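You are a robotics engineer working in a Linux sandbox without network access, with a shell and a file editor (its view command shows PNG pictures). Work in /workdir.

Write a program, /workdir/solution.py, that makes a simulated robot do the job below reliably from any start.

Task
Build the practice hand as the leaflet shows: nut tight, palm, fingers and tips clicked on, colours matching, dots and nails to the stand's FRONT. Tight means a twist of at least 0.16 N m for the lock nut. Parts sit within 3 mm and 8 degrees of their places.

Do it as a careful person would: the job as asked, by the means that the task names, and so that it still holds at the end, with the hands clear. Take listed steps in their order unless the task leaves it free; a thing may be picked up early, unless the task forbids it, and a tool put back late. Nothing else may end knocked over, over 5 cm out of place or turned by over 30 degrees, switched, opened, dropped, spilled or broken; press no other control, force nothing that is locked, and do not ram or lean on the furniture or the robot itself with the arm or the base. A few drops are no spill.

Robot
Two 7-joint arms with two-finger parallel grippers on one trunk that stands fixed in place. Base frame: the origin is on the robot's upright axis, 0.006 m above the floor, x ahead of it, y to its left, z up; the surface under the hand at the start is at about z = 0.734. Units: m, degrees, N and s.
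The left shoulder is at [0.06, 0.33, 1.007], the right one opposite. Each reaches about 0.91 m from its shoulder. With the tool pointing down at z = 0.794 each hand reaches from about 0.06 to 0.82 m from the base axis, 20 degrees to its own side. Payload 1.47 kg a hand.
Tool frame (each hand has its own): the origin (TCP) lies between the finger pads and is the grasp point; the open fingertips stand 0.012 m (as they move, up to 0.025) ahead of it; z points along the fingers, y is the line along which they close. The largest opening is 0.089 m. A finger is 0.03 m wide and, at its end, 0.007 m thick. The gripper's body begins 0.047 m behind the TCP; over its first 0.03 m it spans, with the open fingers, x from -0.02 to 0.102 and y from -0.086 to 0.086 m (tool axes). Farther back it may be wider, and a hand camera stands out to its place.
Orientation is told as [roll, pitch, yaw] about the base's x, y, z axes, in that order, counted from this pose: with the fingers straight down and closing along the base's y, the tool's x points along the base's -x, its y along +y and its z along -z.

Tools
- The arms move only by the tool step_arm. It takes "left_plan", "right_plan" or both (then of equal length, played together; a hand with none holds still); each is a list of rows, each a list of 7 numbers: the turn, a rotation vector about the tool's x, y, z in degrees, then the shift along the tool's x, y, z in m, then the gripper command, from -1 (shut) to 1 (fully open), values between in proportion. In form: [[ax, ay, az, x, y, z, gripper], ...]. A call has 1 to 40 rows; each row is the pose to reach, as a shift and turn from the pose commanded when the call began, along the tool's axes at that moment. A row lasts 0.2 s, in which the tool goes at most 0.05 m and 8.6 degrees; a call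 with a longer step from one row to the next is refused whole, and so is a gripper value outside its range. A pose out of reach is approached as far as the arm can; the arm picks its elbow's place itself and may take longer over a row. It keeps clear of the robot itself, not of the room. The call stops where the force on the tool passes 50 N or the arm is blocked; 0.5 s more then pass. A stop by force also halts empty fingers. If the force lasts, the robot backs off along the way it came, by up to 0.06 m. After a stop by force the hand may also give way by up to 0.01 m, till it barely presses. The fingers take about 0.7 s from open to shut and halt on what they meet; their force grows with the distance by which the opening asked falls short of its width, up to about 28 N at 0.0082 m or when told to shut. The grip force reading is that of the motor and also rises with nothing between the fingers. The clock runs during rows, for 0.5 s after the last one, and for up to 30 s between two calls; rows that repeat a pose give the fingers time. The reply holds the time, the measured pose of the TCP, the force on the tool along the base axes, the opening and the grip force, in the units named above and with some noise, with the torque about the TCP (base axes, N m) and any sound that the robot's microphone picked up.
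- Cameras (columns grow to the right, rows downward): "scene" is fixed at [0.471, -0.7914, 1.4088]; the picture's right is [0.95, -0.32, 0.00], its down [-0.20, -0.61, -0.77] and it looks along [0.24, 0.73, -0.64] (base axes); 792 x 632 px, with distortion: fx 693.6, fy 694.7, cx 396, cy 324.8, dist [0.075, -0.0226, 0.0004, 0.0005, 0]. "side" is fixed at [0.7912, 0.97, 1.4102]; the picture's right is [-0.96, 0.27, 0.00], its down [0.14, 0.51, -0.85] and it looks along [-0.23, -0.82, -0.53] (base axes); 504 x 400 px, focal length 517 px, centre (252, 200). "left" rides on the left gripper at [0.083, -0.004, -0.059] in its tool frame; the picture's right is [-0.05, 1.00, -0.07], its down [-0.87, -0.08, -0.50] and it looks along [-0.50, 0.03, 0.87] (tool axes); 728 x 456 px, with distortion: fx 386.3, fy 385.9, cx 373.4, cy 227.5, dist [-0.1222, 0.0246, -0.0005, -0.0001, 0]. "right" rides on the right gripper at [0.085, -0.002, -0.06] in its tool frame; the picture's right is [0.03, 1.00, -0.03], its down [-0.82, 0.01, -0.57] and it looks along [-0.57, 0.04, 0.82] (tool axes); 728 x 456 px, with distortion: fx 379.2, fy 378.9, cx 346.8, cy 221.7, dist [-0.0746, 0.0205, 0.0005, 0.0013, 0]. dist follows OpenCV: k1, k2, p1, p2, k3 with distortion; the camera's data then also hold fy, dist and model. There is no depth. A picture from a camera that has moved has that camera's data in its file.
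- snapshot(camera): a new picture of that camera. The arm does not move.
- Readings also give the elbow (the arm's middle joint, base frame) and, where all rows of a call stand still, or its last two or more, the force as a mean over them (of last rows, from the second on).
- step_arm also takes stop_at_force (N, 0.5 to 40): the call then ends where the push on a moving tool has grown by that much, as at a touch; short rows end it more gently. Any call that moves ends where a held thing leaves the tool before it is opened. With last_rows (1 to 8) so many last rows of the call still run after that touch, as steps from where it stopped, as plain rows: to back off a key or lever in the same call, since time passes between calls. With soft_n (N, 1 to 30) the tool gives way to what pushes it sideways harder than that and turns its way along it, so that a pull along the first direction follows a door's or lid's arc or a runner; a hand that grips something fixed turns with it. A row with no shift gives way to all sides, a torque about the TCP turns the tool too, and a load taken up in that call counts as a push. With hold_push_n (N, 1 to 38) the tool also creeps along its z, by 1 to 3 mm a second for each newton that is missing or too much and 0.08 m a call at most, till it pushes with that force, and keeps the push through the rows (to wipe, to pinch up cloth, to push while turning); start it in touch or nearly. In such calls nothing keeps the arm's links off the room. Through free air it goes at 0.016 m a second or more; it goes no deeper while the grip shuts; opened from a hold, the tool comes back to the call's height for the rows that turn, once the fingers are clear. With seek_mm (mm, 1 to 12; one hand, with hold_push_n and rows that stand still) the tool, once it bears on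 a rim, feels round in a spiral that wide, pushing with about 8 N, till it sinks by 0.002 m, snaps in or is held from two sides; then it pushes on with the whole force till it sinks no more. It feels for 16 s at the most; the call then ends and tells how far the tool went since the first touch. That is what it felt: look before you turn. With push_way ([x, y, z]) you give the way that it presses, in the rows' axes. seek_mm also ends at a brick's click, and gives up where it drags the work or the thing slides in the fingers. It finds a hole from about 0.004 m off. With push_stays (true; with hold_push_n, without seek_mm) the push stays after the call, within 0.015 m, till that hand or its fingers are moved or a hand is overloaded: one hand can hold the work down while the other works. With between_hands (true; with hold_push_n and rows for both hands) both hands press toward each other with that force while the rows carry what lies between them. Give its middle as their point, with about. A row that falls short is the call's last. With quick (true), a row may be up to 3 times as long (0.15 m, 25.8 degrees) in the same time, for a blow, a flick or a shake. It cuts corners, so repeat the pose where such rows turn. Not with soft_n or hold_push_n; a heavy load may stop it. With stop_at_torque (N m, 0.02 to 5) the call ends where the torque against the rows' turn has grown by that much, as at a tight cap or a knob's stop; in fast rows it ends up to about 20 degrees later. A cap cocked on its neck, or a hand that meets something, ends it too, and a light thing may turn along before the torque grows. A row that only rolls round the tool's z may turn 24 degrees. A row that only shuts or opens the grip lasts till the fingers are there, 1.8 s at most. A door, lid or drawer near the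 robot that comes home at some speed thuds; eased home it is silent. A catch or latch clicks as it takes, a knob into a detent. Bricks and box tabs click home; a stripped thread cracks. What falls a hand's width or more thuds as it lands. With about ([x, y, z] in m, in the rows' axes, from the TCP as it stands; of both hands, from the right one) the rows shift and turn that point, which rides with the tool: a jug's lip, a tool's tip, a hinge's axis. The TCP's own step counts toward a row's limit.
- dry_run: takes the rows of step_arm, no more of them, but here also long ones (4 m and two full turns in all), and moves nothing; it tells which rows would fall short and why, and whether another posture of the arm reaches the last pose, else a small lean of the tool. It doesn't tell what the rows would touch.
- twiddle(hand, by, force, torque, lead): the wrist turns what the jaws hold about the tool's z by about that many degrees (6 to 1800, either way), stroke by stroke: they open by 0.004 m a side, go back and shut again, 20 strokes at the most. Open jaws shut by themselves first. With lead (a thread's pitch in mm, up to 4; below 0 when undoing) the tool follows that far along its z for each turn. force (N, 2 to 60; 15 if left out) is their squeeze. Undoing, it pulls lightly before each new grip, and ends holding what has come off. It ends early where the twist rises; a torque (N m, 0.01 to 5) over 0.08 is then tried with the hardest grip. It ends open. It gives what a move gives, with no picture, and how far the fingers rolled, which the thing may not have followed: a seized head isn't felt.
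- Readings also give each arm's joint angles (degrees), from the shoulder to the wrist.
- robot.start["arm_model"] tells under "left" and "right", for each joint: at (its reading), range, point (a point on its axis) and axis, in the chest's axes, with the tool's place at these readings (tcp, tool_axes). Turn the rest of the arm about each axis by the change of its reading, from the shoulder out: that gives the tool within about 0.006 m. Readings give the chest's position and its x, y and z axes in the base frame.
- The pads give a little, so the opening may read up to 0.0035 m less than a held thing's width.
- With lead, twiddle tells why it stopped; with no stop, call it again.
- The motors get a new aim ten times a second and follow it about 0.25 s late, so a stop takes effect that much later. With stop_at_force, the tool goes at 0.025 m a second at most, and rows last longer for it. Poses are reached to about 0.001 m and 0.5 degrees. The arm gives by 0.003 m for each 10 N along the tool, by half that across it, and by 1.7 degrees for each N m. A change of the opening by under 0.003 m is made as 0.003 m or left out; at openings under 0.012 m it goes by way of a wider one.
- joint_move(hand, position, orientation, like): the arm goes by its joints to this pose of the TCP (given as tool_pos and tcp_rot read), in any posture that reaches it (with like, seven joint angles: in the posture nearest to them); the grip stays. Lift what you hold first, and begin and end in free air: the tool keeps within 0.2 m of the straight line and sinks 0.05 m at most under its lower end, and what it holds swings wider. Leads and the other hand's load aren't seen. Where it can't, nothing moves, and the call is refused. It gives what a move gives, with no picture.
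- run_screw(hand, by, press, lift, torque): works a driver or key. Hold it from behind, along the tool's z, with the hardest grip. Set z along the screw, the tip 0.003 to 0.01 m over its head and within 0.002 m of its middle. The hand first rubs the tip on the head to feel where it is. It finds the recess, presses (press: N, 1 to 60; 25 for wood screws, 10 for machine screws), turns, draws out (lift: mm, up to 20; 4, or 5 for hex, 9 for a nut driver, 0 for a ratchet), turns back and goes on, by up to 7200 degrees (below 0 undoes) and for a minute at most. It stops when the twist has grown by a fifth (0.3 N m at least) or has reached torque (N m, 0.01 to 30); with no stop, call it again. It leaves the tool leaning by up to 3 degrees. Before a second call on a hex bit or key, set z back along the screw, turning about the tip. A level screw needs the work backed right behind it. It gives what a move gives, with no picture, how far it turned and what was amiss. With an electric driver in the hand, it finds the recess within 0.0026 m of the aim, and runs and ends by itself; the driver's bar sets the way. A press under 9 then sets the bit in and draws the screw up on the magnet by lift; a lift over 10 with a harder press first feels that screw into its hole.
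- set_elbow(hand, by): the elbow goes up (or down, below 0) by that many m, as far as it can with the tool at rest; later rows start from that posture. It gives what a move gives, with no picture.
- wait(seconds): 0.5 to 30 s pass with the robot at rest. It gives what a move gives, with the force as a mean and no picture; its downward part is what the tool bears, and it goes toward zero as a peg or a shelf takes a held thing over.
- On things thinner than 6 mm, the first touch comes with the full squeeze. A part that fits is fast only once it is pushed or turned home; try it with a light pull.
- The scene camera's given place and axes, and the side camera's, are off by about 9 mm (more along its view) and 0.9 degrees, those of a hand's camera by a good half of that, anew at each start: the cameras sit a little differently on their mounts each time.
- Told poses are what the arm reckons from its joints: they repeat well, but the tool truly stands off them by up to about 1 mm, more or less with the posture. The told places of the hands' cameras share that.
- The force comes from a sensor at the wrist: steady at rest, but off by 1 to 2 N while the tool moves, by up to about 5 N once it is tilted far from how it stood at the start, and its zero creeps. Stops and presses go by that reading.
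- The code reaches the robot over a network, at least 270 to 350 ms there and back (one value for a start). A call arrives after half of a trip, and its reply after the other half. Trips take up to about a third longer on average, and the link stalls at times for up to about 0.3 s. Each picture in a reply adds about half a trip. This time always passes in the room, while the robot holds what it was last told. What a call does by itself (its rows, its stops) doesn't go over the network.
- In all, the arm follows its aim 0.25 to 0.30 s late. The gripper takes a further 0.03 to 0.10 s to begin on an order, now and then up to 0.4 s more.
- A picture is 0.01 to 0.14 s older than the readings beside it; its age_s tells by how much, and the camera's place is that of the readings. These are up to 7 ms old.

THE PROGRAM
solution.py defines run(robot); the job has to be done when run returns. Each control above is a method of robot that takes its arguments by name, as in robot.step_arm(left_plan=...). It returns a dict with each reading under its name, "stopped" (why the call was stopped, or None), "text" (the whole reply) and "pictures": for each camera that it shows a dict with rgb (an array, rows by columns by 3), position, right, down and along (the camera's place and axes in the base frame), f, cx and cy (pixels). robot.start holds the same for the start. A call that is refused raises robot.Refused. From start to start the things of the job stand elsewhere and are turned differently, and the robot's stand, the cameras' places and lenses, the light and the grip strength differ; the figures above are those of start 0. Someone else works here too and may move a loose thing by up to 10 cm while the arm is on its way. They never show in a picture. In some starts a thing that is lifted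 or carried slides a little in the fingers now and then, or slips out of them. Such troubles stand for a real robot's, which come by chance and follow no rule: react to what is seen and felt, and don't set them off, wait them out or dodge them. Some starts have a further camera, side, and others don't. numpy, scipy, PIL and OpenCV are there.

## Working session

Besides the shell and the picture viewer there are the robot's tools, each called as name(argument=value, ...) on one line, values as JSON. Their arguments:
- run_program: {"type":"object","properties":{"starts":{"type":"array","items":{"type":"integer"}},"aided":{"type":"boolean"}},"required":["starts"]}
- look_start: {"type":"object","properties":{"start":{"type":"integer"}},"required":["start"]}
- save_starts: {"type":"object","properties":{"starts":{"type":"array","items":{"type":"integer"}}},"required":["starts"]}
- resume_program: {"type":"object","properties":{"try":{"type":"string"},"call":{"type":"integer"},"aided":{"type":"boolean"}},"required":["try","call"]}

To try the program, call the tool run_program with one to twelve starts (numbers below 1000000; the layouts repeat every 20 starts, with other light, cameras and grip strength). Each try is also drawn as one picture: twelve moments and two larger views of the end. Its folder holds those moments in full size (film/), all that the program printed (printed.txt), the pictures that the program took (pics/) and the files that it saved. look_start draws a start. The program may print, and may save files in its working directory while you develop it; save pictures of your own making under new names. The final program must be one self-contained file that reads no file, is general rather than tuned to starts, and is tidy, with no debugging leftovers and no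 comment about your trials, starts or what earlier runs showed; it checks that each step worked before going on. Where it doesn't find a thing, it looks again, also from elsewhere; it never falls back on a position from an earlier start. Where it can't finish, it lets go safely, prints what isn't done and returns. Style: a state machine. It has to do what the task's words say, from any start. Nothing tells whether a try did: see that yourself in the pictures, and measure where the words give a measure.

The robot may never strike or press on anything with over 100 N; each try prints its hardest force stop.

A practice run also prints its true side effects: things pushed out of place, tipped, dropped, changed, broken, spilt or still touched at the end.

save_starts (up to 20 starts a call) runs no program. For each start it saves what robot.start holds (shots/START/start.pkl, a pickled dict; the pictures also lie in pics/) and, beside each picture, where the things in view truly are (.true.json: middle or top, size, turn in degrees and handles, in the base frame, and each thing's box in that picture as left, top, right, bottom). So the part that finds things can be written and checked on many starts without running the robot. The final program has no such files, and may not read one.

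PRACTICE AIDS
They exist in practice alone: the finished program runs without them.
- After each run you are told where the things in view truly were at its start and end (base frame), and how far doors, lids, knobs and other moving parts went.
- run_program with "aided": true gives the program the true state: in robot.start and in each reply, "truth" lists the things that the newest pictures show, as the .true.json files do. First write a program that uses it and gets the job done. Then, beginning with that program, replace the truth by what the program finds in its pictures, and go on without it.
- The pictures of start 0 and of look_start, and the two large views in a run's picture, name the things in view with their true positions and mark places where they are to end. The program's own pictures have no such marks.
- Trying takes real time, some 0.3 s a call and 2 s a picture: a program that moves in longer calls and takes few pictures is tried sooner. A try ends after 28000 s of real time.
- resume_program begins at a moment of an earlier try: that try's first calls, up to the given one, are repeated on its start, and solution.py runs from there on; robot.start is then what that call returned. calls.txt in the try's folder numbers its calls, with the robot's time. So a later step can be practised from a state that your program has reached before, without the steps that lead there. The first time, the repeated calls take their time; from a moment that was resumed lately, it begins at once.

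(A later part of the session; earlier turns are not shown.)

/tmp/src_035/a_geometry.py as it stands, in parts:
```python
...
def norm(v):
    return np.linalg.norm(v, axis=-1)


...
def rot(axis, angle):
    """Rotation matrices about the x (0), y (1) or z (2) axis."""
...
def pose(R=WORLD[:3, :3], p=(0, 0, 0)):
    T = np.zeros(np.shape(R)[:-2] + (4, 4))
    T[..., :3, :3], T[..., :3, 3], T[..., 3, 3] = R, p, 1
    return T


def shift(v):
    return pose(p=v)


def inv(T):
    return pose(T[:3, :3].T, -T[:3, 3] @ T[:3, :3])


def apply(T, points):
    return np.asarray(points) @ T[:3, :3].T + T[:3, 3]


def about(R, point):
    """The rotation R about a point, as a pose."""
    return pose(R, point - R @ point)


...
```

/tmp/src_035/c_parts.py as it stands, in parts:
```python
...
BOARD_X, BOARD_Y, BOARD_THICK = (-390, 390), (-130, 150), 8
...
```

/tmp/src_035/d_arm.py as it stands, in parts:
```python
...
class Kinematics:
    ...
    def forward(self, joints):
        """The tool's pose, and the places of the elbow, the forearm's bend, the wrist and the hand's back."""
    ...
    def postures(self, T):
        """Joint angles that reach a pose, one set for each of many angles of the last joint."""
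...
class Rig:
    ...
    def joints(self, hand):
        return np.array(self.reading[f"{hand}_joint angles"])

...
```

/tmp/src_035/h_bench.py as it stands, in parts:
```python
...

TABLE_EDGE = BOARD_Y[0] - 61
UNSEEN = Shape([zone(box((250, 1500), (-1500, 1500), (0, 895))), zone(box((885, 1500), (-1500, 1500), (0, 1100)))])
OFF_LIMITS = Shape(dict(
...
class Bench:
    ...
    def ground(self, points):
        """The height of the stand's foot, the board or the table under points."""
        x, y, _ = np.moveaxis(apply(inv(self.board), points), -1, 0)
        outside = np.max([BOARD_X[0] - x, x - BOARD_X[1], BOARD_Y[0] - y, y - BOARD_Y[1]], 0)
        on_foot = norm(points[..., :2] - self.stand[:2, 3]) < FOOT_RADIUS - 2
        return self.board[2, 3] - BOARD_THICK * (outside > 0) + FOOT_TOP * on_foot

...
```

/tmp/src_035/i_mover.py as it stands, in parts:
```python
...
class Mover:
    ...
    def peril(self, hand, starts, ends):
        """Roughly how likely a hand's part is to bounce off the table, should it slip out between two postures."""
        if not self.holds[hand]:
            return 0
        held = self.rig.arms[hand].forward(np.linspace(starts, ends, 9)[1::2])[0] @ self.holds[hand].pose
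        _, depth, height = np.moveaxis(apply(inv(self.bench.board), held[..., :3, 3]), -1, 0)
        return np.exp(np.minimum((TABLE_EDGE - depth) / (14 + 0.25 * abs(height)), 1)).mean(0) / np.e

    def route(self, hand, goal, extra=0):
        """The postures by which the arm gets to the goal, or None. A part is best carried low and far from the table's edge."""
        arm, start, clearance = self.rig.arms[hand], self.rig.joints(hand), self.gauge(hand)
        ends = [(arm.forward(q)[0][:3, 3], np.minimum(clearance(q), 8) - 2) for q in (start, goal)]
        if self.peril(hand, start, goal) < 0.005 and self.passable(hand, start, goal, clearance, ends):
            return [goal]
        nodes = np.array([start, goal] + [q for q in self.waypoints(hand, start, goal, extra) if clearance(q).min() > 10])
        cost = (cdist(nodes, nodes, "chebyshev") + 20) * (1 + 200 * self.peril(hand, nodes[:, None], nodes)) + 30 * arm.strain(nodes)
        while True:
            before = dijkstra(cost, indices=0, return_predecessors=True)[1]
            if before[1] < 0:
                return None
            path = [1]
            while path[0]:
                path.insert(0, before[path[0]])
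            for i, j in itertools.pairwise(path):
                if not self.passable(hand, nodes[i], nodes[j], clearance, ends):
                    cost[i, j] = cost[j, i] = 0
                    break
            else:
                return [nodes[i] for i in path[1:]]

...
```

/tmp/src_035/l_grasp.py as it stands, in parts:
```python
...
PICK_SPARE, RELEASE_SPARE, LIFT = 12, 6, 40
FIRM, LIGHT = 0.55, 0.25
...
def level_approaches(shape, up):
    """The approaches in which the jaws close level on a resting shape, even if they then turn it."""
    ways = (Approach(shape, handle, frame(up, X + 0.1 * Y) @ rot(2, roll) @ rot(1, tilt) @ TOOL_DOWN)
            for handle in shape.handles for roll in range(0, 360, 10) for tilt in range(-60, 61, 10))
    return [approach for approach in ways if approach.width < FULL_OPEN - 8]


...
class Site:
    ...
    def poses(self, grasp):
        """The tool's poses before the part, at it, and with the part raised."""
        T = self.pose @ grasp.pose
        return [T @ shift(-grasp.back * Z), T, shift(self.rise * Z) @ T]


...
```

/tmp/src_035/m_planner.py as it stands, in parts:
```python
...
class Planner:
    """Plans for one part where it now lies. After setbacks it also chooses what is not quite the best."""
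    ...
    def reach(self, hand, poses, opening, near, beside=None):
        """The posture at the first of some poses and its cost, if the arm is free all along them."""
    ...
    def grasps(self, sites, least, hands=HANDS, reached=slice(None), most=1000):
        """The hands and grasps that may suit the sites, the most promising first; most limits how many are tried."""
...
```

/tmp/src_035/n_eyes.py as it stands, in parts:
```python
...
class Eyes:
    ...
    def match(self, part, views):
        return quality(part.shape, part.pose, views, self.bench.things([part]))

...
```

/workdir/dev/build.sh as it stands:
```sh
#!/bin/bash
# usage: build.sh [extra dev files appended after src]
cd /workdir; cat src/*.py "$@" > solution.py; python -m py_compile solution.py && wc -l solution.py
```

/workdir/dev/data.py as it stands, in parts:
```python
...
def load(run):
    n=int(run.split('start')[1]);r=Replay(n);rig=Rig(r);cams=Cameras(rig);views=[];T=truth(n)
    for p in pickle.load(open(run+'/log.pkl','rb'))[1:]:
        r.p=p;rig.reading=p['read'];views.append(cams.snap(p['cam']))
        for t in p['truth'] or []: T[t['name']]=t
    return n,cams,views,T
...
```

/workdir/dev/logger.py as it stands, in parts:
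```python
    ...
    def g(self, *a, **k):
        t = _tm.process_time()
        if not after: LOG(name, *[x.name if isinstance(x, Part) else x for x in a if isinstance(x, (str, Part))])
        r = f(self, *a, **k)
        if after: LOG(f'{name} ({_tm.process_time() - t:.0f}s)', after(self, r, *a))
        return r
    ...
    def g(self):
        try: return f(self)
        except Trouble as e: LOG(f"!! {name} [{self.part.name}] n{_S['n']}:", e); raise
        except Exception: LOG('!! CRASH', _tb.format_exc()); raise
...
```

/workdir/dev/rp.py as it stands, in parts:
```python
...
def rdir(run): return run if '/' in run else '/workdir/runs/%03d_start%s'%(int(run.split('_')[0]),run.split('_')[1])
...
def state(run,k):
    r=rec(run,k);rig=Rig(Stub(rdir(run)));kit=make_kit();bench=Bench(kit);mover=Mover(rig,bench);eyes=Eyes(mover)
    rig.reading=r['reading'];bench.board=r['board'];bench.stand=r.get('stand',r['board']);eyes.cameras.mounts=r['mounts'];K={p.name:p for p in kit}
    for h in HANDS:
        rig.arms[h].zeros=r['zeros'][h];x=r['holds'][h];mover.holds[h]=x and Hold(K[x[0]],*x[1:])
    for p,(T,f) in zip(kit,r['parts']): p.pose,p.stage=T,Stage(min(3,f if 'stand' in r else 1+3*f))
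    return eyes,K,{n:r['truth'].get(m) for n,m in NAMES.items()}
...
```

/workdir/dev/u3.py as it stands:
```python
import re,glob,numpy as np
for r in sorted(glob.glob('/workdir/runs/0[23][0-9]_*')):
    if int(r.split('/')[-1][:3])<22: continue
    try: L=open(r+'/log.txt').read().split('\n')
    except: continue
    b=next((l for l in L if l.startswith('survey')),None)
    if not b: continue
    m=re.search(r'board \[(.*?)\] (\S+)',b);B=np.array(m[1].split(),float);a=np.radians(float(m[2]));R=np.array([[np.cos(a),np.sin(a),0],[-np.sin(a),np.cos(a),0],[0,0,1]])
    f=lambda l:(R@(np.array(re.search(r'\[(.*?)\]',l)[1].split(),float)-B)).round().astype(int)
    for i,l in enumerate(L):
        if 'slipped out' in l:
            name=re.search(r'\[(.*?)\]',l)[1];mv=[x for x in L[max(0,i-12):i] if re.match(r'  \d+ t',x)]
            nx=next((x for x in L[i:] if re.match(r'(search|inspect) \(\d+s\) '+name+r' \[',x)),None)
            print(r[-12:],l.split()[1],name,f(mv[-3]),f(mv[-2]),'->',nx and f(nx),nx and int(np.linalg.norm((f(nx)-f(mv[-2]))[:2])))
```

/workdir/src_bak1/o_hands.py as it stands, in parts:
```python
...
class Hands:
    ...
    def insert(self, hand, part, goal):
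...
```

```bash
cd /workdir && dev/L.sh 35_716 | awk '$1>=552 && $1<=572' | cut -c1-200; dev/L.sh 35_716 | awk '$1>=620 && $1<=631' | cut -c1-200; cd dev; python3 u3.py; cat s1.py; cat ../src/n_eyes.py
```

```text
 552 snap left
552 sight_held q0.68 [619.2 343.6 804.3] 0.4,71.6 inhand [-18.5 -0. 31.1]
552 put_on left
 553 t1154 joint l [753.6 357.7 874.1] F [0.2 0.3 0.3] Tz-0.02 w19.6 
 554 t1156 joint l [817.8 303.8 853.7] F [-0.3 -0.1 0.2] Tz-0.01 w19.6 
 555 t1157 joint l [863.6 333.1 867.3] F [-0.2 0.4 0.4] Tz-0.06 w19.6 
 556 t1160 joint l [896. 160. 925.6] F [-0.1 0.2 0.3] Tz-0.03 w19.6 
 557 t1162 joint l [870. 98. 1000.5] F [-0.3 0.2 0.4] Tz-0.01 w19.6 
 558 t1164 joint l [734.7 76. 989.4] F [-0.1 -0.3 0.2] Tz0.00 w19.6 
 560 snap left
560 sight_held q0.52 [734.5 78.8 972.5] 1.6,-83.1 inhand [-18. -0.2 31.8]
 561 t1168 step_ l [733.3 75.6 988.6] F [0. -0.2 0.8] Tz-0.02 w19.6 {sf: 5.0} 
 562 t1170 joint r [533.9 -339.5 1086.3] F [-0.6 0.2 0.3] Tz-0.01 w88.8 
 563 t1172 joint r [603.3 -236.5 1064.] F [-0.7 0.4 0.2] Tz0.00 w88.8 
 564 t1173 joint r [640.4 -90.6 1025.8] F [-0.8 0.9 -0.5] Tz-0.08 w88.8 
 565 t1174 joint r [621.4 82. 967.8] F [-0.3 1.3 -0.5] Tz-0.16 w88.8 
 567 snap left
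 568 snap right
568 track s[0.73, 0.73, 0.73] 
568 sight_held q0.64 [733.4 78.7 970.6] 0.4,-89.8 inhand [-18.5 -0.1 32.2]
568 aim 2 [734.6 74.4 916.8] move [1.3 -0.8 -71.2] turn [0.1 -0.5 1.6]
 569 t1180 step_ l [733.8 75.5 984.3] F [-0.1 -0.1 0.2] Tz0.00 w19.6 {sf: 5.0} 
569 !! put_on [thumbF] n569: the thumbF cant be lined up in this grip
569 withdraw right
569 withdraw left
 570 t1183 step_ l [731.5 76.4 1026.1] F [-0.2 0. 0.3] Tz0.00 w19.6 {sf: 10} 
 571 t1184 joint r [639. -93.2 1026.2] F [-0.2 1.3 0.5] Tz-0.14 w88.8 
 572 t1186 joint r [601.3 -239.7 1064.3] F [-0.8 0.4 0.4] Tz-0.04 w88.8 
 620 t1270 joint l [737.4 71.1 988.8] F [-0.6 0. -0.3] Tz0.02 w21.2 
 622 snap left
622 sight_held q0.63 [734.3 79. 972.3] 0.4,-87.7 inhand [18. 0.4 32.7]
 623 t1276 step_ l [736.7 71.3 935.2] F [0.1 0. 0.3] Tz-0.01 w21.2 {sf: 5.0} 
 624 t1278 joint r [551.6 -369.7 1095.3] F [-0.3 0.8 0.2] Tz-0.07 w88.8 
 625 t1280 joint r [635.6 -279.2 1080.7] F [-0.3 1.1 0.3] Tz-0.11 w88.8 
 626 t1282 joint r [672. -130.7 1041.9] F [-0.3 0.9 0.4] Tz-0.12 w88.8 
 627 t1284 joint r [629.2 38.1 968.5] F [0.1 1.2 0.2] Tz-0.13 w88.8 
 629 snap left
 630 snap right
630 track s[0.63, 0.63, 0.63] 
630 sight_held q0.54 [733.3 78.9 918.8] 0.5,92.6 inhand [18.2 0.2 32.4]
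630 aim 2 [730.9 87.8 916.5] move [0.8 0.3 -18.7] turn [-0.7 0.2 179.5]
630 !! put_on [thumbF] n630: the thumbF cant be lined up in this grip
630 withdraw right
630 withdraw left
 631 t1292 step_ l [734.6 70.3 1007.1] F [-0.2 -0.1 0.1] Tz0.00 w21.2 {sf: 10} 
022_start104 put_on thumb finger [-124  -76  357] [-52 -55 324] -> None None
023_start215 pick little finger [-200   34   30] [-199   34   64] -> [-193   59    8] 25
024_start200 put_on thumb finger [  59 -102  298] [ 64 -66 248] -> None None
024_start205 put_on thumb finger [-100  -67  306] [-76 -53 301] -> [-40 -67  10] 38
024_start205 set_down thumb finger [-104  -89  109] [-112  -85  190] -> [-86   1  10] 89
024_start210 set_down ring tip [-100  -59   67] [-100  -59   68] -> [-90 -66   8] 12
024_start211 set_down thumb finger [-115  -75   91] [-150  -55  127] -> [-35 -83  10] 118
024_start211 set_down index tip [ 309 -100   83] [278 -77 109] -> [ 290 -125    8] 49
024_start213 put_on index finger [-144   15  340] [ 36  -7 254] -> [72 89  5] 102
024_start213 set_down middle tip [-116  -73   66] [-114  -74   52] -> [-111  -74   16] 3
024_start213 set_down little tip [ -3 -80 167] [ -57 -125   62] -> [ -91 -107    7] 38
028_start300 set_down index finger [-200  -79  143] [-149  -71  110] -> [-178 -119    9] 56
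028_start300 put_on ring finger [-202   65  218] [-202   65  218] -> [-173  109   10] 52
028_start304 set_down index tip [155   3  69] [155   2  33] -> [171   3   7] 16
028_start305 pick thumb finger [-119  -77   32] [-119  -77   72] -> [-142 -113   10] 42
028_start306 set_down ring finger [-267   27   83] [-218   -1  129] -> [-201  -37    9] 39
028_start306 pick index tip [  36 -111   31] [  37 -111   59] -> [  48 -129    7] 21
028_start316 put_on sleeve [ 187 -160   73] [ 93 -82 171] -> [  54 -111   22] 48
029_start401 hand_over palm [121  -7  74] [110 -10 108] -> [151  19  14] 50
029_start403 put_on collar [-218 -158   64] [-109  -78  158] -> [-103  -67    7] 12
031_start507 set_down thumb tip [ 165 -118   84] [ 110 -129   63] -> None None
031_start516 put_on ring finger [-290   -1  116] [-289    0  117] -> [-235    4    9] 54
031_start516 set_down ring finger [-127  -20  146] [-127  -20  146] -> [-102   57    8] 80
031_start516 set_down little tip [ 151 -119   74] [ 151 -119   38] -> [ 162 -126    7] 13
034_start600 pick thumb tip [-104  -77   31] [-104  -77   72] -> [-92 -93   9] 20
034_start603 put_on little finger [-126   23  208] [-125   22  208] -> [-153  -15    8] 46
034_start603 set_down middle tip [-87 -62 142] [-109  -81   67] -> [-110  -77   16] 4
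034_start609 put_on ring tip [  71 -116   69] [ 78 -93 182] -> None None
034_start611 put_on middle finger [-113  110  164] [-75  89 206] -> [-49 117   9] 38
034_start611 put_on index tip [140  -6  71] [115 -45 128] -> [255 -30   8] 140
034_start613 set_down thumb tip [123 -67  76] [ 32 -88  68] -> [  12 -113    9] 32
035_start712 pick little finger [-98 -82  34] [-99 -82  68] -> [ -93 -103    8] 21
035_start718 set_down middle tip [-11 169 254] [-41 167 218] -> [ 16 213  -1] 73
from rp import *
def crop(v,things,c,half,px=420,draw=True):
    m=v.project(c);s=px/(2*half*v.focal[0]/norm(c-v.pose[:3,3]))
    im=cv2.warpAffine(v.rgb,np.array([[s,0,px/2-s*m[0]],[0,s,px/2-s*m[1]]]),(px,px),flags=cv2.INTER_CUBIC)
    for sh,T in things if draw else []:
        P,N=outline(sh,T,v,[t for t in things if t[0] is not sh])
        for q in (v.project(P,T)-m)*s+px/2: cv2.circle(im,(int(q[0]*16),int(q[1]*16)),14,(0,255,0),-1,cv2.LINE_AA,4)
    return im
if __name__=='__main__':
  ims=[]
  for a in sys.argv[1:]:
    run,k=a.split(':');k=int(k);eyes,K,TR=state(run,k);v=getview(run,k);held=eyes.held()
    ims.append(crop(v,held+eyes.bench.things(),held[0][1][:3,3]+5*Z,35,400))
  M(ims,min(4,len(ims)),sys.argv[1:])
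# ---------------------------------------------------------------- looking

# The views of one side of the table: how far out, the azimuth and slope of the sight line, and the camera's roll.
SURVEY = ((0.0, -15, 52, 0), (0.4, -70, 58, 0), (1.0, -10, 65, 0), (1.0, 0, 90, -70), (0.6, 75, 66, -100), (0.0, 0, 90, 40))
SIDE = {"left": 1, "right": -1}
GRIPPER_SHADE = 0.9  # how much darker things may look under a gripper, as a logarithm


def close_fit(part):
    """How well a part has to match from close by: a keyed one better, but less so after setbacks."""
    return GOOD_FIT + part.shape.keyed * max(0.12 - 0.02 * part.setbacks, 0)


def slid_fit(shape, T, tool, views, spread, others):
    """The quality and the pose of a held part that may have slid or swung far from T."""
    axes, pad = pose(frame(T[:3, 2], tool[:3, 1])), apply(tool, 15 * Z)
    votes = {view: (likeness(shape.solids[0].colour, view.tones, view.shade) - 0.5) * view.free for view in views}

    def slid(change):
        return about(turn(change[0] * tool[:3, 1]), pad) @ shift(axes[:3, 1:3] @ change[1:]) @ T

    def cover(change):
        P = slid(change)
        between_pads = shape.distance(apply(inv(P), [pad])) < 8
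        return sum(vote[view.covered([(shape, P)], 0) > 0].sum() for view, vote in votes.items()) if between_pads else -np.inf

    steps = np.r_[14 * (shape is PALM), [min(0.18 * shape.radius, 9)] * 2]
    changes = sorted(np.unique(box(*[range(-5, 6)] * 3) * steps, axis=0), key=cover)[-10:]
    for share in (0.5, 0.25):
        changes += [max(change + share * steps * box(*[(-1, 0, 1)] * 3), key=cover) for change in changes[-10:]]
    fits = [refine(shape, slid(change), views, spread, others, (28, 20, 14, 9, 5, 3, 2), axes) for change in changes]
    return max(((quality(shape, fit, views, others), fit) for fit in fits), key=itemgetter(0))


class Eyes:
    """Takes the hand cameras to where they can see, and keeps what is known of the parts up to date."""

    def __init__(self, mover):
        self.mover, self.rig, self.bench = mover, mover.rig, mover.bench
        self.cameras = Cameras(mover.rig)

    def visit(self, hand, options):
        """Goes to the first of some postures that can be reached. Tells whether there was one."""
        for posture, _ in options:
            if posture is not None and (route := self.mover.route(hand, posture)):
                with suppress(Refusal):
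                    self.mover.travel(hand, posture, route)
                    return True
        return False

    def snap(self, hand, shade=GRIPPER_SHADE):
        self.rig.settle()
        view = self.cameras.snap(hand)
        view.shade = shade
        return view

    def sweep(self, offset):
        """Views of the whole table from both hands."""
        views = []
        for hand, side in SIDE.items():
            self.mover.park(OTHER[hand])
            for out, azimuth, slope, roll in SURVEY:
                target = np.array([690, 90 + side * (60 + 270 * out), 750]) + offset
                outward = unit((target - self.rig.arms[hand].shoulder) * [1, 1, 0])
                ways = [unit(downward(side * azimuth, slope) + lean * outward) for lean in (0, 0.2, 0.5, 1)]
                rolls = side * roll + np.array([-15, 0, 15])
                if self.visit(hand, (self.mover.viewpoint(hand, target, way, 325 / -way[2], rolls) for way in ways)):
                    views.append(self.snap(hand, shade=0))
        return views

    def first_survey(self, views):
        """Finds the board, the stand and the parts, and by them where the cameras truly sit."""
        calibration, board = Calibration(self.cameras, views), find_board(views)
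        if board is None:
            raise Trouble("the board is not to be seen")
        board, = calibration.adjust([(BOARD, board)], (6, 4, 3, 2))
        self.bench.board = self.bench.stand = board
        for hand in HANDS:
            self.cameras.greys[hand][:] = balance([view for view in views if view.hand == hand], board)
        Finder(self.bench, views).find(self.bench.parts)
        sure = [part for part in self.bench.parts if part.pose is not None and self.match(part, views_of(views, part.centre)) > 0.5]
        board, *poses = calibration.adjust([(BOARD, board)] + [(part.shape, part.pose) for part in sure], (3, 2))
        self.bench.board = self.bench.stand = board
        for part, T in zip(sure, poses):
            part.pose = T

    def later_survey(self, views):
        """Finds the board and all loose parts anew, and the stand if that was lost."""
        self.bench.board = follow(BARE_BOARD, self.bench.board, views, (0, 0, 2, 5, 5, 0))[1]
        if not self.bench.surveyed:
            stand = find_stand(views, self.bench.built(), self.bench.stand)
            if stand is None:
                raise Trouble("the stand is not to be seen")
            self.bench.move_stand(stand)
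        loose = [part for part in self.bench.parts if part.stage is Stage.LOOSE]
        for part in loose:
            part.pose = None
        Finder(self.bench, views).find(loose)

    def survey(self, offset):
        """Looks the whole table over, and notes where to look closer for what is still missing."""
        views = self.sweep(offset)
        (self.first_survey if self.bench.board is None else self.later_survey)(views)
        for part in self.bench.parts:
            part.leads = Finder(self.bench, views).leads(part) if part.pose is None else ()

    def match(self, part, views):
        return quality(part.shape, part.pose, views, self.bench.things([part]))

    def close_views(self, target, distance):
        """Views of a place from two sides."""
        hand = min(HANDS, key=lambda h: norm(target - self.rig.arms[h].shoulder))
        self.mover.park(OTHER[hand])
        azimuth, views = heading(target - self.rig.arms[hand].shoulder), []
        for side in (1, -1):
            options = (self.mover.viewpoint(hand, target, downward(azimuth + side * turned, slope), distance * scale)
                       for scale in (1, 1.3) for turned, slope in ((50, 48), (30, 48), (60, 65), (20, 65), (15, 35)))
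            if self.visit(hand, (option for option in options if option[0] is not None and self.sees(hand, option[0], target))):
                views.append(self.snap(hand, shade=0))
        return views

    def sees(self, hand, posture, target):
        """Whether no other thing hides a place from a hand's camera in a posture."""
        eye = (self.rig.arms[hand].forward(posture)[0] @ self.cameras.mounts[hand])[:3, 3]
        return not any(solid.crossed(apply(inv(T), [target]), apply(inv(T), eye), 6)[0]
                       for shape, T in self.bench.things() if shape.distance(apply(inv(T), [target])) > 7
                       for solid in shape.solids)

    def search(self, part):
        """Looks for a lost part at the first of its leads: on its seat, if that is near, and all around."""
        (place, *part.leads), seat = part.leads, self.bench.seat(part)
        if norm(place[:2] - seat[:2, 3]) < 60:
            fit, T = self.on_seat(part, self.close_views(apply(seat, part.shape.middle), 220))
            if fit > GOOD_FIT:
                part.pose, part.stage = T, Stage.MOUNTED
                return
        Finder(self.bench, self.close_views(np.r_[place[:2], self.bench.ground(place)], 320), close_fit(part)).find([part])

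    def inspect(self, part):
        """Looks closely where a part is thought to be. If another lies there, the two were mixed up."""
        place, hint = part.centre, part.pose
        views = self.close_views(place, 160 + part.shape.radius)
        before = {p: p.pose for p in self.bench.parts if p is not part and part.parent and p.parent and p.stage is Stage.LOOSE}
        place[2] = self.bench.ground(place)
        part.lose()
        Finder(self.bench, views, close_fit(part)).assign([part, *before], [place], hint)
        if part.pose is None:
            part.pose = next((T for p, T in before.items() if p.pose is not T), None)
            raise Trouble(f"the {part.name} is not where it seemed to be")

    def confirm(self, part, hand):
        """Makes sure that a part still lies before a hand, and corrects its pose. If another hides it, the jaws will tell."""
        views, others = [self.snap(hand)], self.bench.things([part])
        if views[0].shows(apply(part.pose, part.shape.sketch), others).mean() < 0.15:
            return
        upright = is_upright(part.pose)
        part.pose = refine(part.shape, part.pose, views, (0.5, 0.5, 4, 1, 1, 0.4) if upright else (4, 0.7, 3, 1, 1, 0.4), others,
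                           (8, 5, 3, 2), pose(frame(Z, X if upright else part.pose[:3, 2])))
        if self.match(part, views) < 0.2:
            part.lose()
            raise Trouble(f"the {part.name} is no longer where it was")

    def held(self):
        """The shapes and poses of what the hands hold."""
        return [(hold.part.shape, self.mover.held_pose(hand)) for hand, hold in self.mover.holds.items() if hold]

    def sight_held(self, hand, views=None, tool=None):
        """Measures how a part sits in the jaws."""
        hold, views = self.mover.holds[hand], views or [self.snap(hand)]
        tool, shape, others = self.rig.tool(hand) if tool is None else tool, hold.part.shape, self.bench.things()
        T = tool @ hold.squared(hold.gripped, self.rig.opening(hand))
        axes = pose(frame(T[:3, 2], tool[:3, 1]))
        loose = np.array((2, 1, 6 * shape.keyed, 0.3, 1.2, 1.2) if len(views) == 1 else (3, 2, 6 * shape.keyed, 1, 2, 2))
        firm = loose * (0.4, 0.25, 0.15, 0.5, 1, 1) if hold.part.is_tip else loose
        fits = [refine(shape, T, views, firm, others, (7, 5, 3, 2), axes),
                refine(shape, tool @ hold.pose, views, loose, others, (20, 14, 9, 5, 3, 2), axes)]
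        if len(views) > 1:
            fits.append(refine(shape, shift(-7 * Z) @ T, views, 1.5 * loose, others, (10, 7, 5, 3, 2), axes))
        if shape is PALM:
            fits += [refine(shape, T @ pose(rot(2, roll)), views, loose, others, (7, 5, 3, 2), axes) for roll in (-20, 20)]
        elif hold.part.is_finger and len(views) > 1:
            fits.append(set_roll(shape, fits[0], views, others, trust=0.04))
        merits = np.array([quality(shape, fit, views, others) for fit in fits])
        merits[0] = max(merits[0] / (0.75 if hold.part.is_tip else 0.9), 0.25)
        best = fits[merits.argmax()]
        if merits.max() < CLEAR_FIT and not hold.part.is_tip:
            merit, slid = slid_fit(shape, T, tool, views, 2 * loose, others)
            best = slid if merit > max(CLEAR_FIT, 1.3 * merits.max()) else best
        hold.pose = hold.squared(inv(tool) @ best, self.rig.opening(hand))
        if best is not fits[0]:
            hold.gripped = hold.pose

    def watch(self, hand, part):
        """Brings a hand's camera before the stand, out of the other's way, to see a part's seat and, if it can, its dot."""
        target = apply(self.bench.seat(part), part.travel * Z)
        front = heading(self.bench.stand[:3, 1])
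        busy, hold = self.rig.tool(OTHER[hand]), self.mover.holds[OTHER[hand]]
        own = unit(target - apply(busy, self.cameras.mounts[OTHER[hand]][:3, 3]))
        dot = apply(hold.pose, part.shape.marks[0].corners)
        seated = shift(-(part.travel + 7) * Z) @ busy
        course = [self.mover.posture(OTHER[hand], T)[0] for T in (blend(busy, seated, 0.5), seated, seated @ shift(-55 * Z))]

        def cost(way):
            eye = apply(inv(busy), target - 215 * way)
            hidden = np.any([solid.crossed(dot, eye, 1.5) for solid in gripper_shape(round(hold.width)).solids], 0).mean()
            return abs(way @ own) + 0.3 * SIDE[hand] * way[1] + 0.01 * abs(heading(way) - front) + 0.6 * hidden * part.is_finger

        ways = sorted((downward(front + azimuth, slope) for azimuth in range(-60, 61, 20) for slope in (12, 25)), key=cost)
        return self.visit(hand, (self.mover.viewpoint(hand, target, way, distance, (-30, 0, 30, 180), [None, *course])
                                 for distance in (215, 260) for way in ways))

    def track(self, views, part):
        """Corrects the stand's pose, which may shift as a part is put on."""
        built, others = self.bench.built(), self.bench.loose() + (self.held() or [(part.shape, self.bench.seat(part))])
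        merit, T = follow(built, self.bench.stand, views, (0, 0, 3 if built.marks else 0.3, 2, 2, 0), others)
        if merit < 0.3:
            self.bench.surveyed = False
            raise Trouble("the stand is not where it was")
        self.bench.move_stand(T if built.marks else facing(views, built, T, others))

    def anchor(self, view, part):
        """Shifts a view's camera so that it shows the peg for a part just where that is thought to be."""
        shape, T = (part.parent.shape, part.parent.pose) if part.parent else (STAND, self.bench.stand)
        others = [thing for thing in self.bench.things() if thing[0] is not shape] + self.held()
        top = apply(part.seat, part.travel * Z)
        seen = refine(shape, T, [view], (0.7, 0.7, 0, 0.7, 0.7, 0.5), others, (6, 4, 3, 2), pivot=top)
        view.pose = shift(apply(T, top) - apply(seen, top)) @ view.pose

    def aim(self, hands):
        """The tool's pose that puts the part in the first hand on its seat, as the hands' cameras see the two."""
        hand, part = hands[0], self.mover.holds[hands[0]].part
        views = [self.snap(h) for h in hands]
        if len(views) > 1:
            self.track(views, part)
        for view in views:
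            self.anchor(view, part)
        tool = views[0].pose @ inv(self.cameras.mounts[hand])
        self.sight_held(hand, views, tool)
        tally = agreement(part.shape, tool @ self.mover.holds[hand].pose, views, self.bench.things())
        seen, due = sum((tally[mark.colour] for mark in part.shape.marks if mark.colour not in STRESS), np.zeros(2))
        if seen < 0.3 * (due - 20):
            raise Trouble(f"the {part.name} doesn't show its colour to the front")
        return self.rig.tool(hand) @ inv(tool) @ self.mover.tool_for(hand, self.bench.seat(part), not part.shape.keyed)

    def on_seat(self, part, views):
        """How well some views show a part on or just over its seat, and in which pose."""
        self.track(views, part)
        for view in views:
            self.anchor(view, part)
        seat, others = self.bench.seat(part), self.bench.things([part])
        fits = [refine(part.shape, seat @ shift(height * Z), views, (2, 2, 4 * part.shape.keyed, 1, 1, 2), others, (7, 5, 3, 2))
                for height in (0, 0.7 * part.proud)]
        return max(((quality(part.shape, T, views, others), T) for T in fits), key=itemgetter(0))

    def review(self, part, hands=()):
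        """How far a part stands off its seat, seen from where some hands are or else from close by."""
        fit, T = self.on_seat(part, [self.snap(hand) for hand in hands]) if len(hands) > 1 else (0, None)
        if fit < GOOD_FIT:
            fit, T = self.on_seat(part, self.close_views(part.centre, 220))
        if fit < 0.6 * GOOD_FIT:
            part.lose()
            raise Trouble(f"the {part.name} is not on its seat")
        part.pose = T
        return apart(self.bench.seat(part), T)
```

```bash
cd /workdir/dev && cat rp.py | head -60; cat > u5.py <<'E'
# where can a lying tip be gripped?
from s1 import *
import time
run,k=sys.argv[1].split(':');eyes,K,TR=state(run,int(k));m=eyes.mover;b=m.bench
p=next(p for p in b.parts if p.name==sys.argv[2]);T0=p.pose.copy();c0=p.centre
rng=np.random.default_rng(0)
for y in (100,120,140,160,180,200):
    row=[]
    for x in (-300,-200,-100,-50,0,50,100,200,300):
        P=apply(b.board,np.array([x,y,0.]));P[2]=b.ground(P)+c0[2]-b.ground(c0);ok=0
        for yaw in (0,60,120):
            p.pose=shift(P-c0)@about(rot(2,yaw+180*rng.integers(2)),c0)@T0
            pl=Planner(m,p);src=copy(pl.here);src.approaches=pl.here.approaches+level_approaches(p.shape,p.pose[2,:3])
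            ok+=any(pl.reach(h,src.poses(g),g.width+PICK_SPARE,m.homes[h])[0] is not None for h,g in pl.grasps([src],LIGHT)[:60])
        row.append('%d(%3d)'%(ok,min(norm((P-a.shoulder)[:2]) for a in m.rig.arms.values())))
    print(y,*row,flush=True)
E
timeout 500 python3 u5.py 35_718:1110 "middle tip"
```

```text
from data import *
class Stub(Replay):
    def __init__(s,run):
        n=int(run.split('start')[1]);f=run+'/start.pkl'
        s.start=pickle.load(open(f if os.path.exists(f) else f'/workdir/shots/{n}/start.pkl','rb'))
def rdir(run): return run if '/' in run else '/workdir/runs/%03d_start%s'%(int(run.split('_')[0]),run.split('_')[1])
def rec(run,k): return pickle.load(open(f'{rdir(run)}/v{k:04d}.pkl','rb'))
def ids(run): return sorted(int(f[-8:-4]) for f in glob.glob(rdir(run)+'/v0*.pkl')+glob.glob(rdir(run)+'/v1*.pkl')+glob.glob(rdir(run)+'/v2*.pkl'))
def getview(run,k):
    r=rec(run,k);v=View(dict(r['pic'],rgb=cv2.imdecode(r['pic']['rgb'],1)),r['hand'],r['joints']);v.pose,v.tool,v.grey=r['pose'],r['tool'],r['grey']
    v.blockers=[(gripper_shape(round(r['openings'][h]),h!=v.hand),r['tools'][h]) for h in HANDS];v.rec=r;v.id=k
    return v
def state(run,k):
    r=rec(run,k);rig=Rig(Stub(rdir(run)));kit=make_kit();bench=Bench(kit);mover=Mover(rig,bench);eyes=Eyes(mover)
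    rig.reading=r['reading'];bench.board=r['board'];bench.stand=r.get('stand',r['board']);eyes.cameras.mounts=r['mounts'];K={p.name:p for p in kit}
    for h in HANDS:
        rig.arms[h].zeros=r['zeros'][h];x=r['holds'][h];mover.holds[h]=x and Hold(K[x[0]],*x[1:])
    for p,(T,f) in zip(kit,r['parts']): p.pose,p.stage=T,Stage(min(3,f if 'stand' in r else 1+3*f))
    return eyes,K,{n:r['truth'].get(m) for n,m in NAMES.items()}
def M(ims,cols,labels=None): mont(ims,cols,'/workdir/v/m.png',labels=labels)
100 3(729) 3(730) 3(745) 3(757) 3(772) 3(791) 3(808) 3(776) 3(756)
120 3(749) 3(750) 3(765) 3(777) 3(791) 3(809) 3(826) 3(795) 3(776)
140 3(769) 3(770) 3(784) 3(796) 3(810) 3(828) 3(845) 3(814) 3(796)
160 3(789) 3(790) 3(804) 1(815) 0(829) 0(846) 1(863) 3(834) 3(815)
180 1(809) 0(810) 0(823) 0(834) 0(848) 0(865) 0(882) 1(853) 3(835)
200 0(829) 0(830) 0(843) 0(854) 0(867) 0(884) 0(901) 0(873) 2(855)
```

```bash
cd /workdir && cat dev/ed.py && python3 - <<'E'
import sys; sys.path.insert(0,'dev')
import re
p='src/i_mover.py';s=open(p).read()
s=s.replace('''"""Roughly how likely a hand's part is to bounce off the table, should it slip out between two postures."""''','''"""Roughly how likely a hand's part is to bounce off the table or out of reach, should it slip out between two postures."""''')
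s=s.replace('''        return np.exp(np.minimum((TABLE_EDGE - depth) / (14 + 0.25 * abs(height)), 1)).mean(0) / np.e''','''        beyond = np.array([TABLE_EDGE - depth, depth - FAR_EDGE]) / (14 + 0.25 * abs(height))
        return np.exp(np.minimum(beyond - 1, 0)).sum(0).mean(0)''')
s=s.replace("A part is best carried low and far from the table's edge.","A part is best carried low over the board's middle.")
open(p,'w').write(s)
p='src/h_bench.py';s=open(p).read()
s=s.replace("TABLE_EDGE = BOARD_Y[0] - 61\n","TABLE_EDGE, FAR_EDGE = BOARD_Y[0] - 61, 170  # between these depths, in the board's axes, parts can be picked up\n")
open(p,'w').write(s)
E
grep -n "BOARD_Y" src/c_parts.py | head -3; head -12 dev/data.py
cat > dev/u6.py <<'E'
# risk of the carries as driven
from s1 import *
import re,time
def calls(run):
    f=open(rdir(run)+'/calls.pkl','rb');C={}
    while True:
        try: c=pickle.load(f);C[c[0]]=c
        except EOFError: return C
def carries(run):
    L=open(rdir(run)+'/log.txt').read().split('\n');C=calls(run)
    for i,l in enumerate(L):
        if re.match(r'(put_on|set_down) (left|right)',l) and L[i-1].startswith('sight_held'):
            h=l.split()[1];k=int(L[i-2].split()[0]);j=k+1;Q=[]
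            while j in C and C[j][1]=='joint_move' and C[j][2]['hand']==h: Q.append(np.array(C[j][2]['like']));j+=1
            if Q: yield k,l[:6],h,Q
def risk(m,h,Q):
    Q=[m.rig.joints(h)]+list(Q);d=np.array([1.3*(int(abs(a-b).max()/40.01)+1)+abs(a-b).max()/60 for a,b in zip(Q,Q[1:])]);r=np.array([m.peril(h,a,b) for a,b in zip(Q,Q[1:])]);return d.sum(),d@r,d@r/d.sum()
def path(m,h,Q): return [apply(inv(m.bench.board),(m.rig.arms[h].forward(q)[0]@m.holds[h].pose)[:3,3]).round().astype(int).tolist() for q in [m.rig.joints(h)]+list(Q)]
if __name__=='__main__':
  rows=[]
  for run in sys.argv[1:]:
    for k,l,h,Q in carries(run):
        eyes,K,TR=state(run,k);m=eyes.mover;p=m.holds[h].part
        rows.append((*risk(m,h,Q),abs(Q[-1]-m.rig.joints(h)).max(),f"{run} {k} {l} {p.name} {(Q[-1]-m.rig.joints(h)).round().astype(int)} top {max(x[2] for x in path(m,h,Q))}"))
  rows.sort(key=lambda r:-r[1]);A=np.array([r[:4] for r in rows]);print(len(A),A.sum(0))
  for r in rows[:25]: print('%.0fs %.2f %.3f %.0f'%r[:4],r[4])
  for lo,hi in ((0,60),(60,100),(100,150),(150,200),(200,400)):
      s=(A[:,3]>=lo)&(A[:,3]<hi);print(lo,hi,s.sum(),A[s,:3].mean(0).round(3).tolist())
E
dev/build.sh; cd dev; timeout 550 python3 u6.py $(for s in 700 706 707 708 709 712 714 715 716 717 718 719; do echo 35_$s; done)
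```

```text
def sub(f,a,b,n=1):
    f='/workdir/'+f;s=open(f).read(); assert a in s,(f,a); open(f,'w').write(s.replace(a,b,n))
def between(f,a,b,new):
    f='/workdir/'+f;s=open(f).read();i=s.index(a);j=s.index(b,i) if b else len(s);open(f,'w').write(s[:i]+new+s[j:])
3:BOARD_X, BOARD_Y, BOARD_THICK = (-390, 390), (-130, 150), 8
91:BOARD = Shape(STAND.solids, [Mark("grey", box(BOARD_X, BOARD_Y, (0,)), Z)])
import sys,pickle,time,glob,os
for f in sorted(glob.glob('/workdir/src/*.py')): exec(compile(open(f).read(),f,'exec'))
from mont import mont
from truths import truth
np.set_printoptions(precision=2,suppress=True,linewidth=170)
class Replay:
    class Refused(Exception): pass
    def __init__(s,n): s.start=pickle.load(open(f'/workdir/shots/{n}/start.pkl','rb'))
    def snapshot(s,camera): return {'pictures':{camera:s.p}}
RUNS=sorted(glob.glob('/workdir/runs/00[67]_*'),key=lambda r:int(r.split('start')[1]))
def load(run):
    n=int(run.split('start')[1]);r=Replay(n);rig=Rig(r);cams=Cameras(rig);views=[];T=truth(n)
2658 solution.py
259 [ 2152.44   140.54    15.3  25512.89]
20s 4.11 0.204 208 35_709 983 put_on thumb tip [ -61   -9   76  -18   89   23 -208] top 262
16s 3.24 0.204 150 35_716 668 put_on thumb finger [ -54    8   82  -59  -16   31 -150] top 253
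12s 2.83 0.244 142 35_714 887 put_on index tip [-10  -5 -28 -23  91  15 142] top 300
15s 2.53 0.172 136 35_718 927 put_on index tip [  5 -13 -31  -5  77 -15 136] top 271
13s 2.36 0.182 188 35_707 1258 put_on ring tip [ -75  -14   85  -14   25   -3 -188] top 287
14s 2.26 0.164 175 35_712 443 put_on thumb finger [ -60   -7   73  -31   -8   -1 -175] top 226
16s 2.25 0.138 117 35_706 1034 put_on middle tip [ -99  -15   99  -49   -9   61 -117] top 278
11s 2.15 0.204 164 35_719 730 put_on ring finger [  4 -12 -11 -16  82  32 164] top 262
9s 2.10 0.223 142 35_707 719 put_on ring finger [ -71  -16   95  -30   25   37 -142] top 262
15s 2.10 0.136 196 35_709 1182 put_on middle tip [ -97  -18   91   -6   26   -5 -196] top 303
13s 2.06 0.153 125 35_719 585 put_on index finger [-24  -2  -7 -20  89   0 125] top 226
15s 1.85 0.127 195 35_707 1047 put_on index tip [ -77  -11   83  -14   34  -13 -195] top 343
11s 1.83 0.168 146 35_716 552 put_on thumb finger [ -50   18   81  -72   -5   42 -146] top 229
10s 1.82 0.177 150 35_715 639 put_on ring finger [  4 -14 -15 -11  93  30 150] top 263
14s 1.81 0.133 167 35_708 586 put_on middle finger [-15  13  -5 -54 104  54 167] top 254
17s 1.75 0.104 45 35_718 993 set_do middle tip [-15   0 -11  -2   9 -38 -45] top 375
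12s 1.68 0.139 153 35_717 752 put_on little finger [-40   7  20 -57 115  72 153] top 266
11s 1.68 0.158 124 35_716 1146 put_on index tip [ -61  -16   89   10    5  -20 -124] top 262
13s 1.62 0.122 142 35_718 1274 put_on ring tip [-14 -11 -32 -13  87   8 142] top 307
11s 1.59 0.148 149 35_700 845 put_on thumb tip [ -68  -22   55   -4   33   25 -149] top 262
17s 1.48 0.086 177 35_717 484 put_on thumb finger [ -64   -5   75  -37   -4    9 -177] top 311
12s 1.39 0.116 171 35_712 955 put_on thumb tip [ -93  -17   87   -4   43   18 -171] top 303
12s 1.36 0.113 148 35_700 942 put_on index tip [ -84  -19   81   -5   23   22 -148] top 282
12s 1.36 0.112 132 35_717 1138 put_on ring tip [  7  -9 -48 -15  63  10 132] top 290
9s 1.33 0.153 74 35_707 665 put_on middle finger [-62  -7  71 -34 -12  59 -74] top 253
0 60 75 [4.491, 0.218, 0.043]
60 100 67 [7.221, 0.417, 0.057]
100 150 69 [10.188, 0.76, 0.072]
150 200 39 [12.781, 0.921, 0.072]
200 400 9 [14.484, 0.876, 0.054]
```

```bash
cd /workdir/dev && cat > u7.py <<'E'
from u6 import *
tot=np.zeros(7)
for run in sys.argv[1:]:
    for k,l,h,Q in carries(run):
        eyes,K,TR=state(run,k);m=eyes.mover;p=m.holds[h].part
        if (run,k)==('35_718',993):
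            pass
        a=risk(m,h,Q)
        if a[2]<0.05 or not p.parent: continue
        t=time.time();R=m.route(h,Q[-1]) or m.route(h,Q[-1],40);t=time.time()-t
        if R is None: print(run,k,'NONE');continue
        b=risk(m,h,R);tot+=[*a,*b,1]
        if a[2]>0.12 or b[2]>0.1: print(run,k,l,p.name,'%.0fs'%t,np.round(a,3)*[1,1,100],np.round(b,3)*[1,1,100],path(m,h,R),flush=True)
print(tot)
E
(timeout 560 python3 u7.py 35_709 35_716 35_718 > /tmp/a.txt &  timeout 560 python3 u7.py 35_707 35_712 35_719 > /tmp/b.txt; wait); cat /tmp/a.txt /tmp/b.txt
```

```text
35_709 663 put_on middle finger 2s [ 7.15  1.01 14.1 ] [6.9  0.28 4.  ] [[-121, 34, 41], [-133, -13, 91], [-85, 28, 224], [13, 0, 252]]
35_709 983 NONE
35_709 1182 put_on middle tip 25s [15.49  2.1  13.6 ] [11.23  0.66  5.9 ] [[59, -106, 40], [99, -39, 203], [113, -61, 288], [-24, -58, 264], [12, 0, 278]]
35_716 552 put_on thumb finger 17s [10.91  1.83 16.8 ] [10.37  0.26  2.5 ] [[-210, -108, 40], [-191, 47, 102], [-150, 12, 141], [-77, 26, 274], [59, -2, 210]]
35_716 608 put_on thumb finger 8s [ 8.69  1.31 15.1 ] [ 8.74  0.88 10.  ] [[-119, -58, 41], [-152, 26, 122], [-70, 102, 163], [53, 189, 174]]
35_716 668 put_on thumb finger 19s [15.9   3.24 20.4 ] [9.18 0.43 4.7 ] [[-109, -78, 41], [-131, -82, 243], [59, -3, 210]]
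35_716 781 put_on middle finger 1s [ 7.34  1.01 13.8 ] [8.79 0.31 3.6 ] [[-111, 40, 41], [-139, 18, 102], [-41, 56, 210], [10, -3, 254]]
35_716 1146 put_on index tip 11s [10.64  1.68 15.8 ] [10.69  0.5   4.7 ] [[138, -1, 41], [160, 42, 171], [84, -32, 305], [33, -3, 262]]
35_716 1251 put_on middle tip 12s [ 8.57  1.22 14.2 ] [6.93 0.45 6.5 ] [[-67, -108, 40], [-173, -13, 253], [-8, 14, 277], [11, -3, 278]]
35_718 688 put_on little finger 1s [ 7.08  1.27 18.  ] [7.04 0.27 3.8 ] [[-156, 49, 40], [-219, 113, 63], [-35, 0, 262]]
35_718 825 put_on thumb tip 7s [ 8.45  1.14 13.5 ] [6.79 0.41 6.1 ] [[-99, -70, 39], [-101, -69, 90], [-56, -51, 276], [24, 56, 300], [60, 0, 262]]
35_718 927 put_on index tip 8s [14.77  2.53 17.2 ] [9.03 0.69 7.7 ] [[-59, -107, 40], [-57, -101, 210], [-13, -34, 278], [35, 0, 262]]
35_718 1274 put_on ring tip 6s [13.28  1.62 12.2 ] [10.97  0.56  5.1 ] [[61, -107, 40], [138, 45, 284], [31, 11, 314], [-12, 1, 277]]
[299.26  32.9    3.29 249.1   12.09   1.53  32.  ]
35_707 665 put_on middle finger 2s [ 8.67  1.33 15.3 ] [6.88 0.32 4.6 ] [[-100, 32, 40], [-111, 39, 137], [-72, 46, 216], [12, 0, 253]]
35_707 719 put_on ring finger 1s [ 9.45  2.1  22.3 ] [10.36  0.29  2.8 ] [[-283, 26, 40], [-246, -11, 89], [-96, 2, 242], [-11, 0, 262]]
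35_707 940 put_on thumb tip 8s [ 9.15  1.22 13.3 ] [10.49  0.73  6.9 ] [[-103, -66, 41], [-59, -49, 335], [46, 56, 239], [61, 0, 262]]
35_707 1047 put_on index tip 13s [14.52  1.85 12.7 ] [11.04  0.88  7.9 ] [[-59, -107, 40], [-32, -88, 204], [3, -42, 316], [34, 0, 262]]
35_707 1258 put_on ring tip 29s [12.96  2.36 18.2 ] [14.12  0.76  5.4 ] [[-100, -69, 41], [-51, -83, 89], [-97, -66, 210], [-99, 1, 218], [-143, 6, 189], [-105, 21, 276], [-12, -1, 287]]
35_712 443 put_on thumb finger 8s [13.81  2.27 16.4 ] [12.12  0.69  5.7 ] [[-59, -107, 40], [-26, -106, 104], [4, -69, 249], [61, 0, 210]]
35_712 505 put_on index finger 1s [ 4.55  0.64 14.  ] [4.88 0.16 3.3 ] [[-340, 48, 40], [-354, -56, 140], [-70, 67, 189], [35, 1, 210]]
35_719 585 put_on index finger 3s [13.43  2.06 15.3 ] [7.28 0.36 5.  ] [[-20, -108, 39], [26, -64, 160], [14, -7, 285], [34, 0, 210]]
35_719 730 put_on ring finger 1s [10.54  2.15 20.4 ] [9.42 0.29 3.1 ] [[-274, 53, 41], [-143, 47, 259], [-12, 0, 262]]
35_719 788 put_on little finger 0s [ 7.3   0.94 12.9 ] [8.61 0.29 3.4 ] [[-177, 33, 40], [-219, 29, 179], [-35, 0, 262]]
[283.96  30.94   3.11 253.12  12.09   1.33  29.  ]
```

```bash
cd /workdir && dev/build.sh && rm -rf /tmp/src_036 && cp -r src /tmp/src_036 && sed -n 1,40p solution.py && grep -n "#" solution.py | grep -v "# -----" | cut -c1-190; grep -n "print(\|open(\|truth\|pickle\|import " solution.py; awk 'length>140' solution.py | wc -l; python3 - <<'E'
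import ast,re
s=open('/workdir/solution.py').read();t=ast.parse(s)
names=[n.name for n in ast.walk(t) if isinstance(n,(ast.FunctionDef,ast.ClassDef))]+[x.id for n in t.body if isinstance(n,ast.Assign) for tg in n.targets for x in ast.walk(tg) if isinstance(x,ast.Name)]+[a.asname or a.name for n in t.body if isinstance(n,(ast.Import,ast.ImportFrom)) for a in n.names]
print('unused',[n for n in set(names) if len(re.findall(r'\b'+n+r'\b',s))<2])
E
```

```text
2658 solution.py
"""Builds the practice hand: collar, sleeve, lock nut, palm, five fingers, five tips.

The parts are found by fitting their shapes to the hand cameras' pictures, grasps are planned
against what was seen, and each step is checked before the next begins.
Lengths are in mm and angles in degrees; a pose is a 4 x 4 matrix.
"""
import itertools
from contextlib import suppress
from copy import copy
from dataclasses import dataclass
from enum import Enum, IntEnum, auto
from functools import cached_property, lru_cache
from operator import itemgetter

import cv2
import numpy as np
from scipy import ndimage
from scipy.optimize import least_squares, linear_sum_assignment
from scipy.sparse import csr_matrix
from scipy.sparse.csgraph import dijkstra
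from scipy.spatial import ConvexHull
from scipy.spatial.distance import cdist
from scipy.spatial.transform import Rotation

X, Y, Z = np.eye(3)
WORLD = np.eye(4)
HANDS = ("left", "right")
DICE = np.random.default_rng()
OTHER = {"left": "right", "right": "left"}


# ---------------------------------------------------------------- geometry

def norm(v):
    return np.linalg.norm(v, axis=-1)


def unit(v):
    v = np.asarray(v, float)
    return v / np.maximum(norm(v), 1e-12)[..., None]
289:TIP_LENGTH = 26.9  # without the nail's free end, which gives way
436:# How an outstretched arm gives for each N: in mm outward, sideways and up, and in degrees of sag.
663:# Each colour's ranges of hue, saturation and lightness, reckoned from the board's grey.
986:TABLE_EDGE, FAR_EDGE = BOARD_Y[0] - 61, 170  # between these depths, in the board's axes, parts can be picked up
1374:LARGEST_NAIL = 3500  # pixels
1915:# The views of one side of the table: how far out, the azimuth and slope of the sight line, and the camera's roll.
1918:GRIPPER_SHADE = 0.9  # how much darker things may look under a gripper, as a logarithm
2183:# The twists and pushes by which a part is coaxed on, once its peg is in the mouth of the socket.
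2185:# The pushes under which a tip is rocked in each grip, and down to which height over its seat.
2187:NAIL_LEAN = 3  # a jaw that bears on the nail tilts a tip backward by about this much
2188:TIGHT = 0.27  # N m; well over the 0.16 that is asked for
2512:TROUBLES = Trouble, ValueError, cv2.error  # a fit to pictures that show nothing fails with one of the last two
7:import itertools
8:from contextlib import suppress
9:from copy import copy
10:from dataclasses import dataclass
11:from enum import Enum, IntEnum, auto
12:from functools import cached_property, lru_cache
13:from operator import itemgetter
15:import cv2
16:import numpy as np
17:from scipy import ndimage
18:from scipy.optimize import least_squares, linear_sum_assignment
19:from scipy.sparse import csr_matrix
20:from scipy.sparse.csgraph import dijkstra
21:from scipy.spatial import ConvexHull
22:from scipy.spatial.distance import cdist
23:from scipy.spatial.transform import Rotation
2549:                print(f"{state.name.lower()}: {trouble}")
2651:                print(f"finish: {trouble}")
2653:        print("Not done: " + ", ".join(left) if left else "The practice hand is built.")
0
unused ['least_squares', 'choose', 'check', 'make_room', 'fasten', '__post_init__', 'recover', 'locate']
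```

```bash
cd /workdir && sed -i 's/from scipy.optimize import least_squares, linear_sum_assignment/from scipy.optimize import linear_sum_assignment/' src/a_geometry.py && dev/build.sh && grep -c least_squares solution.py; python3 -c "import solution" && rm -rf /tmp/src_036 && cp -r src /tmp/src_036 && cp solution.py /tmp/solution_036.py && md5sum solution.py
```

```text
2658 solution.py
0
8158f3272ca9e8981b906e1215b9ddc6  solution.py
```

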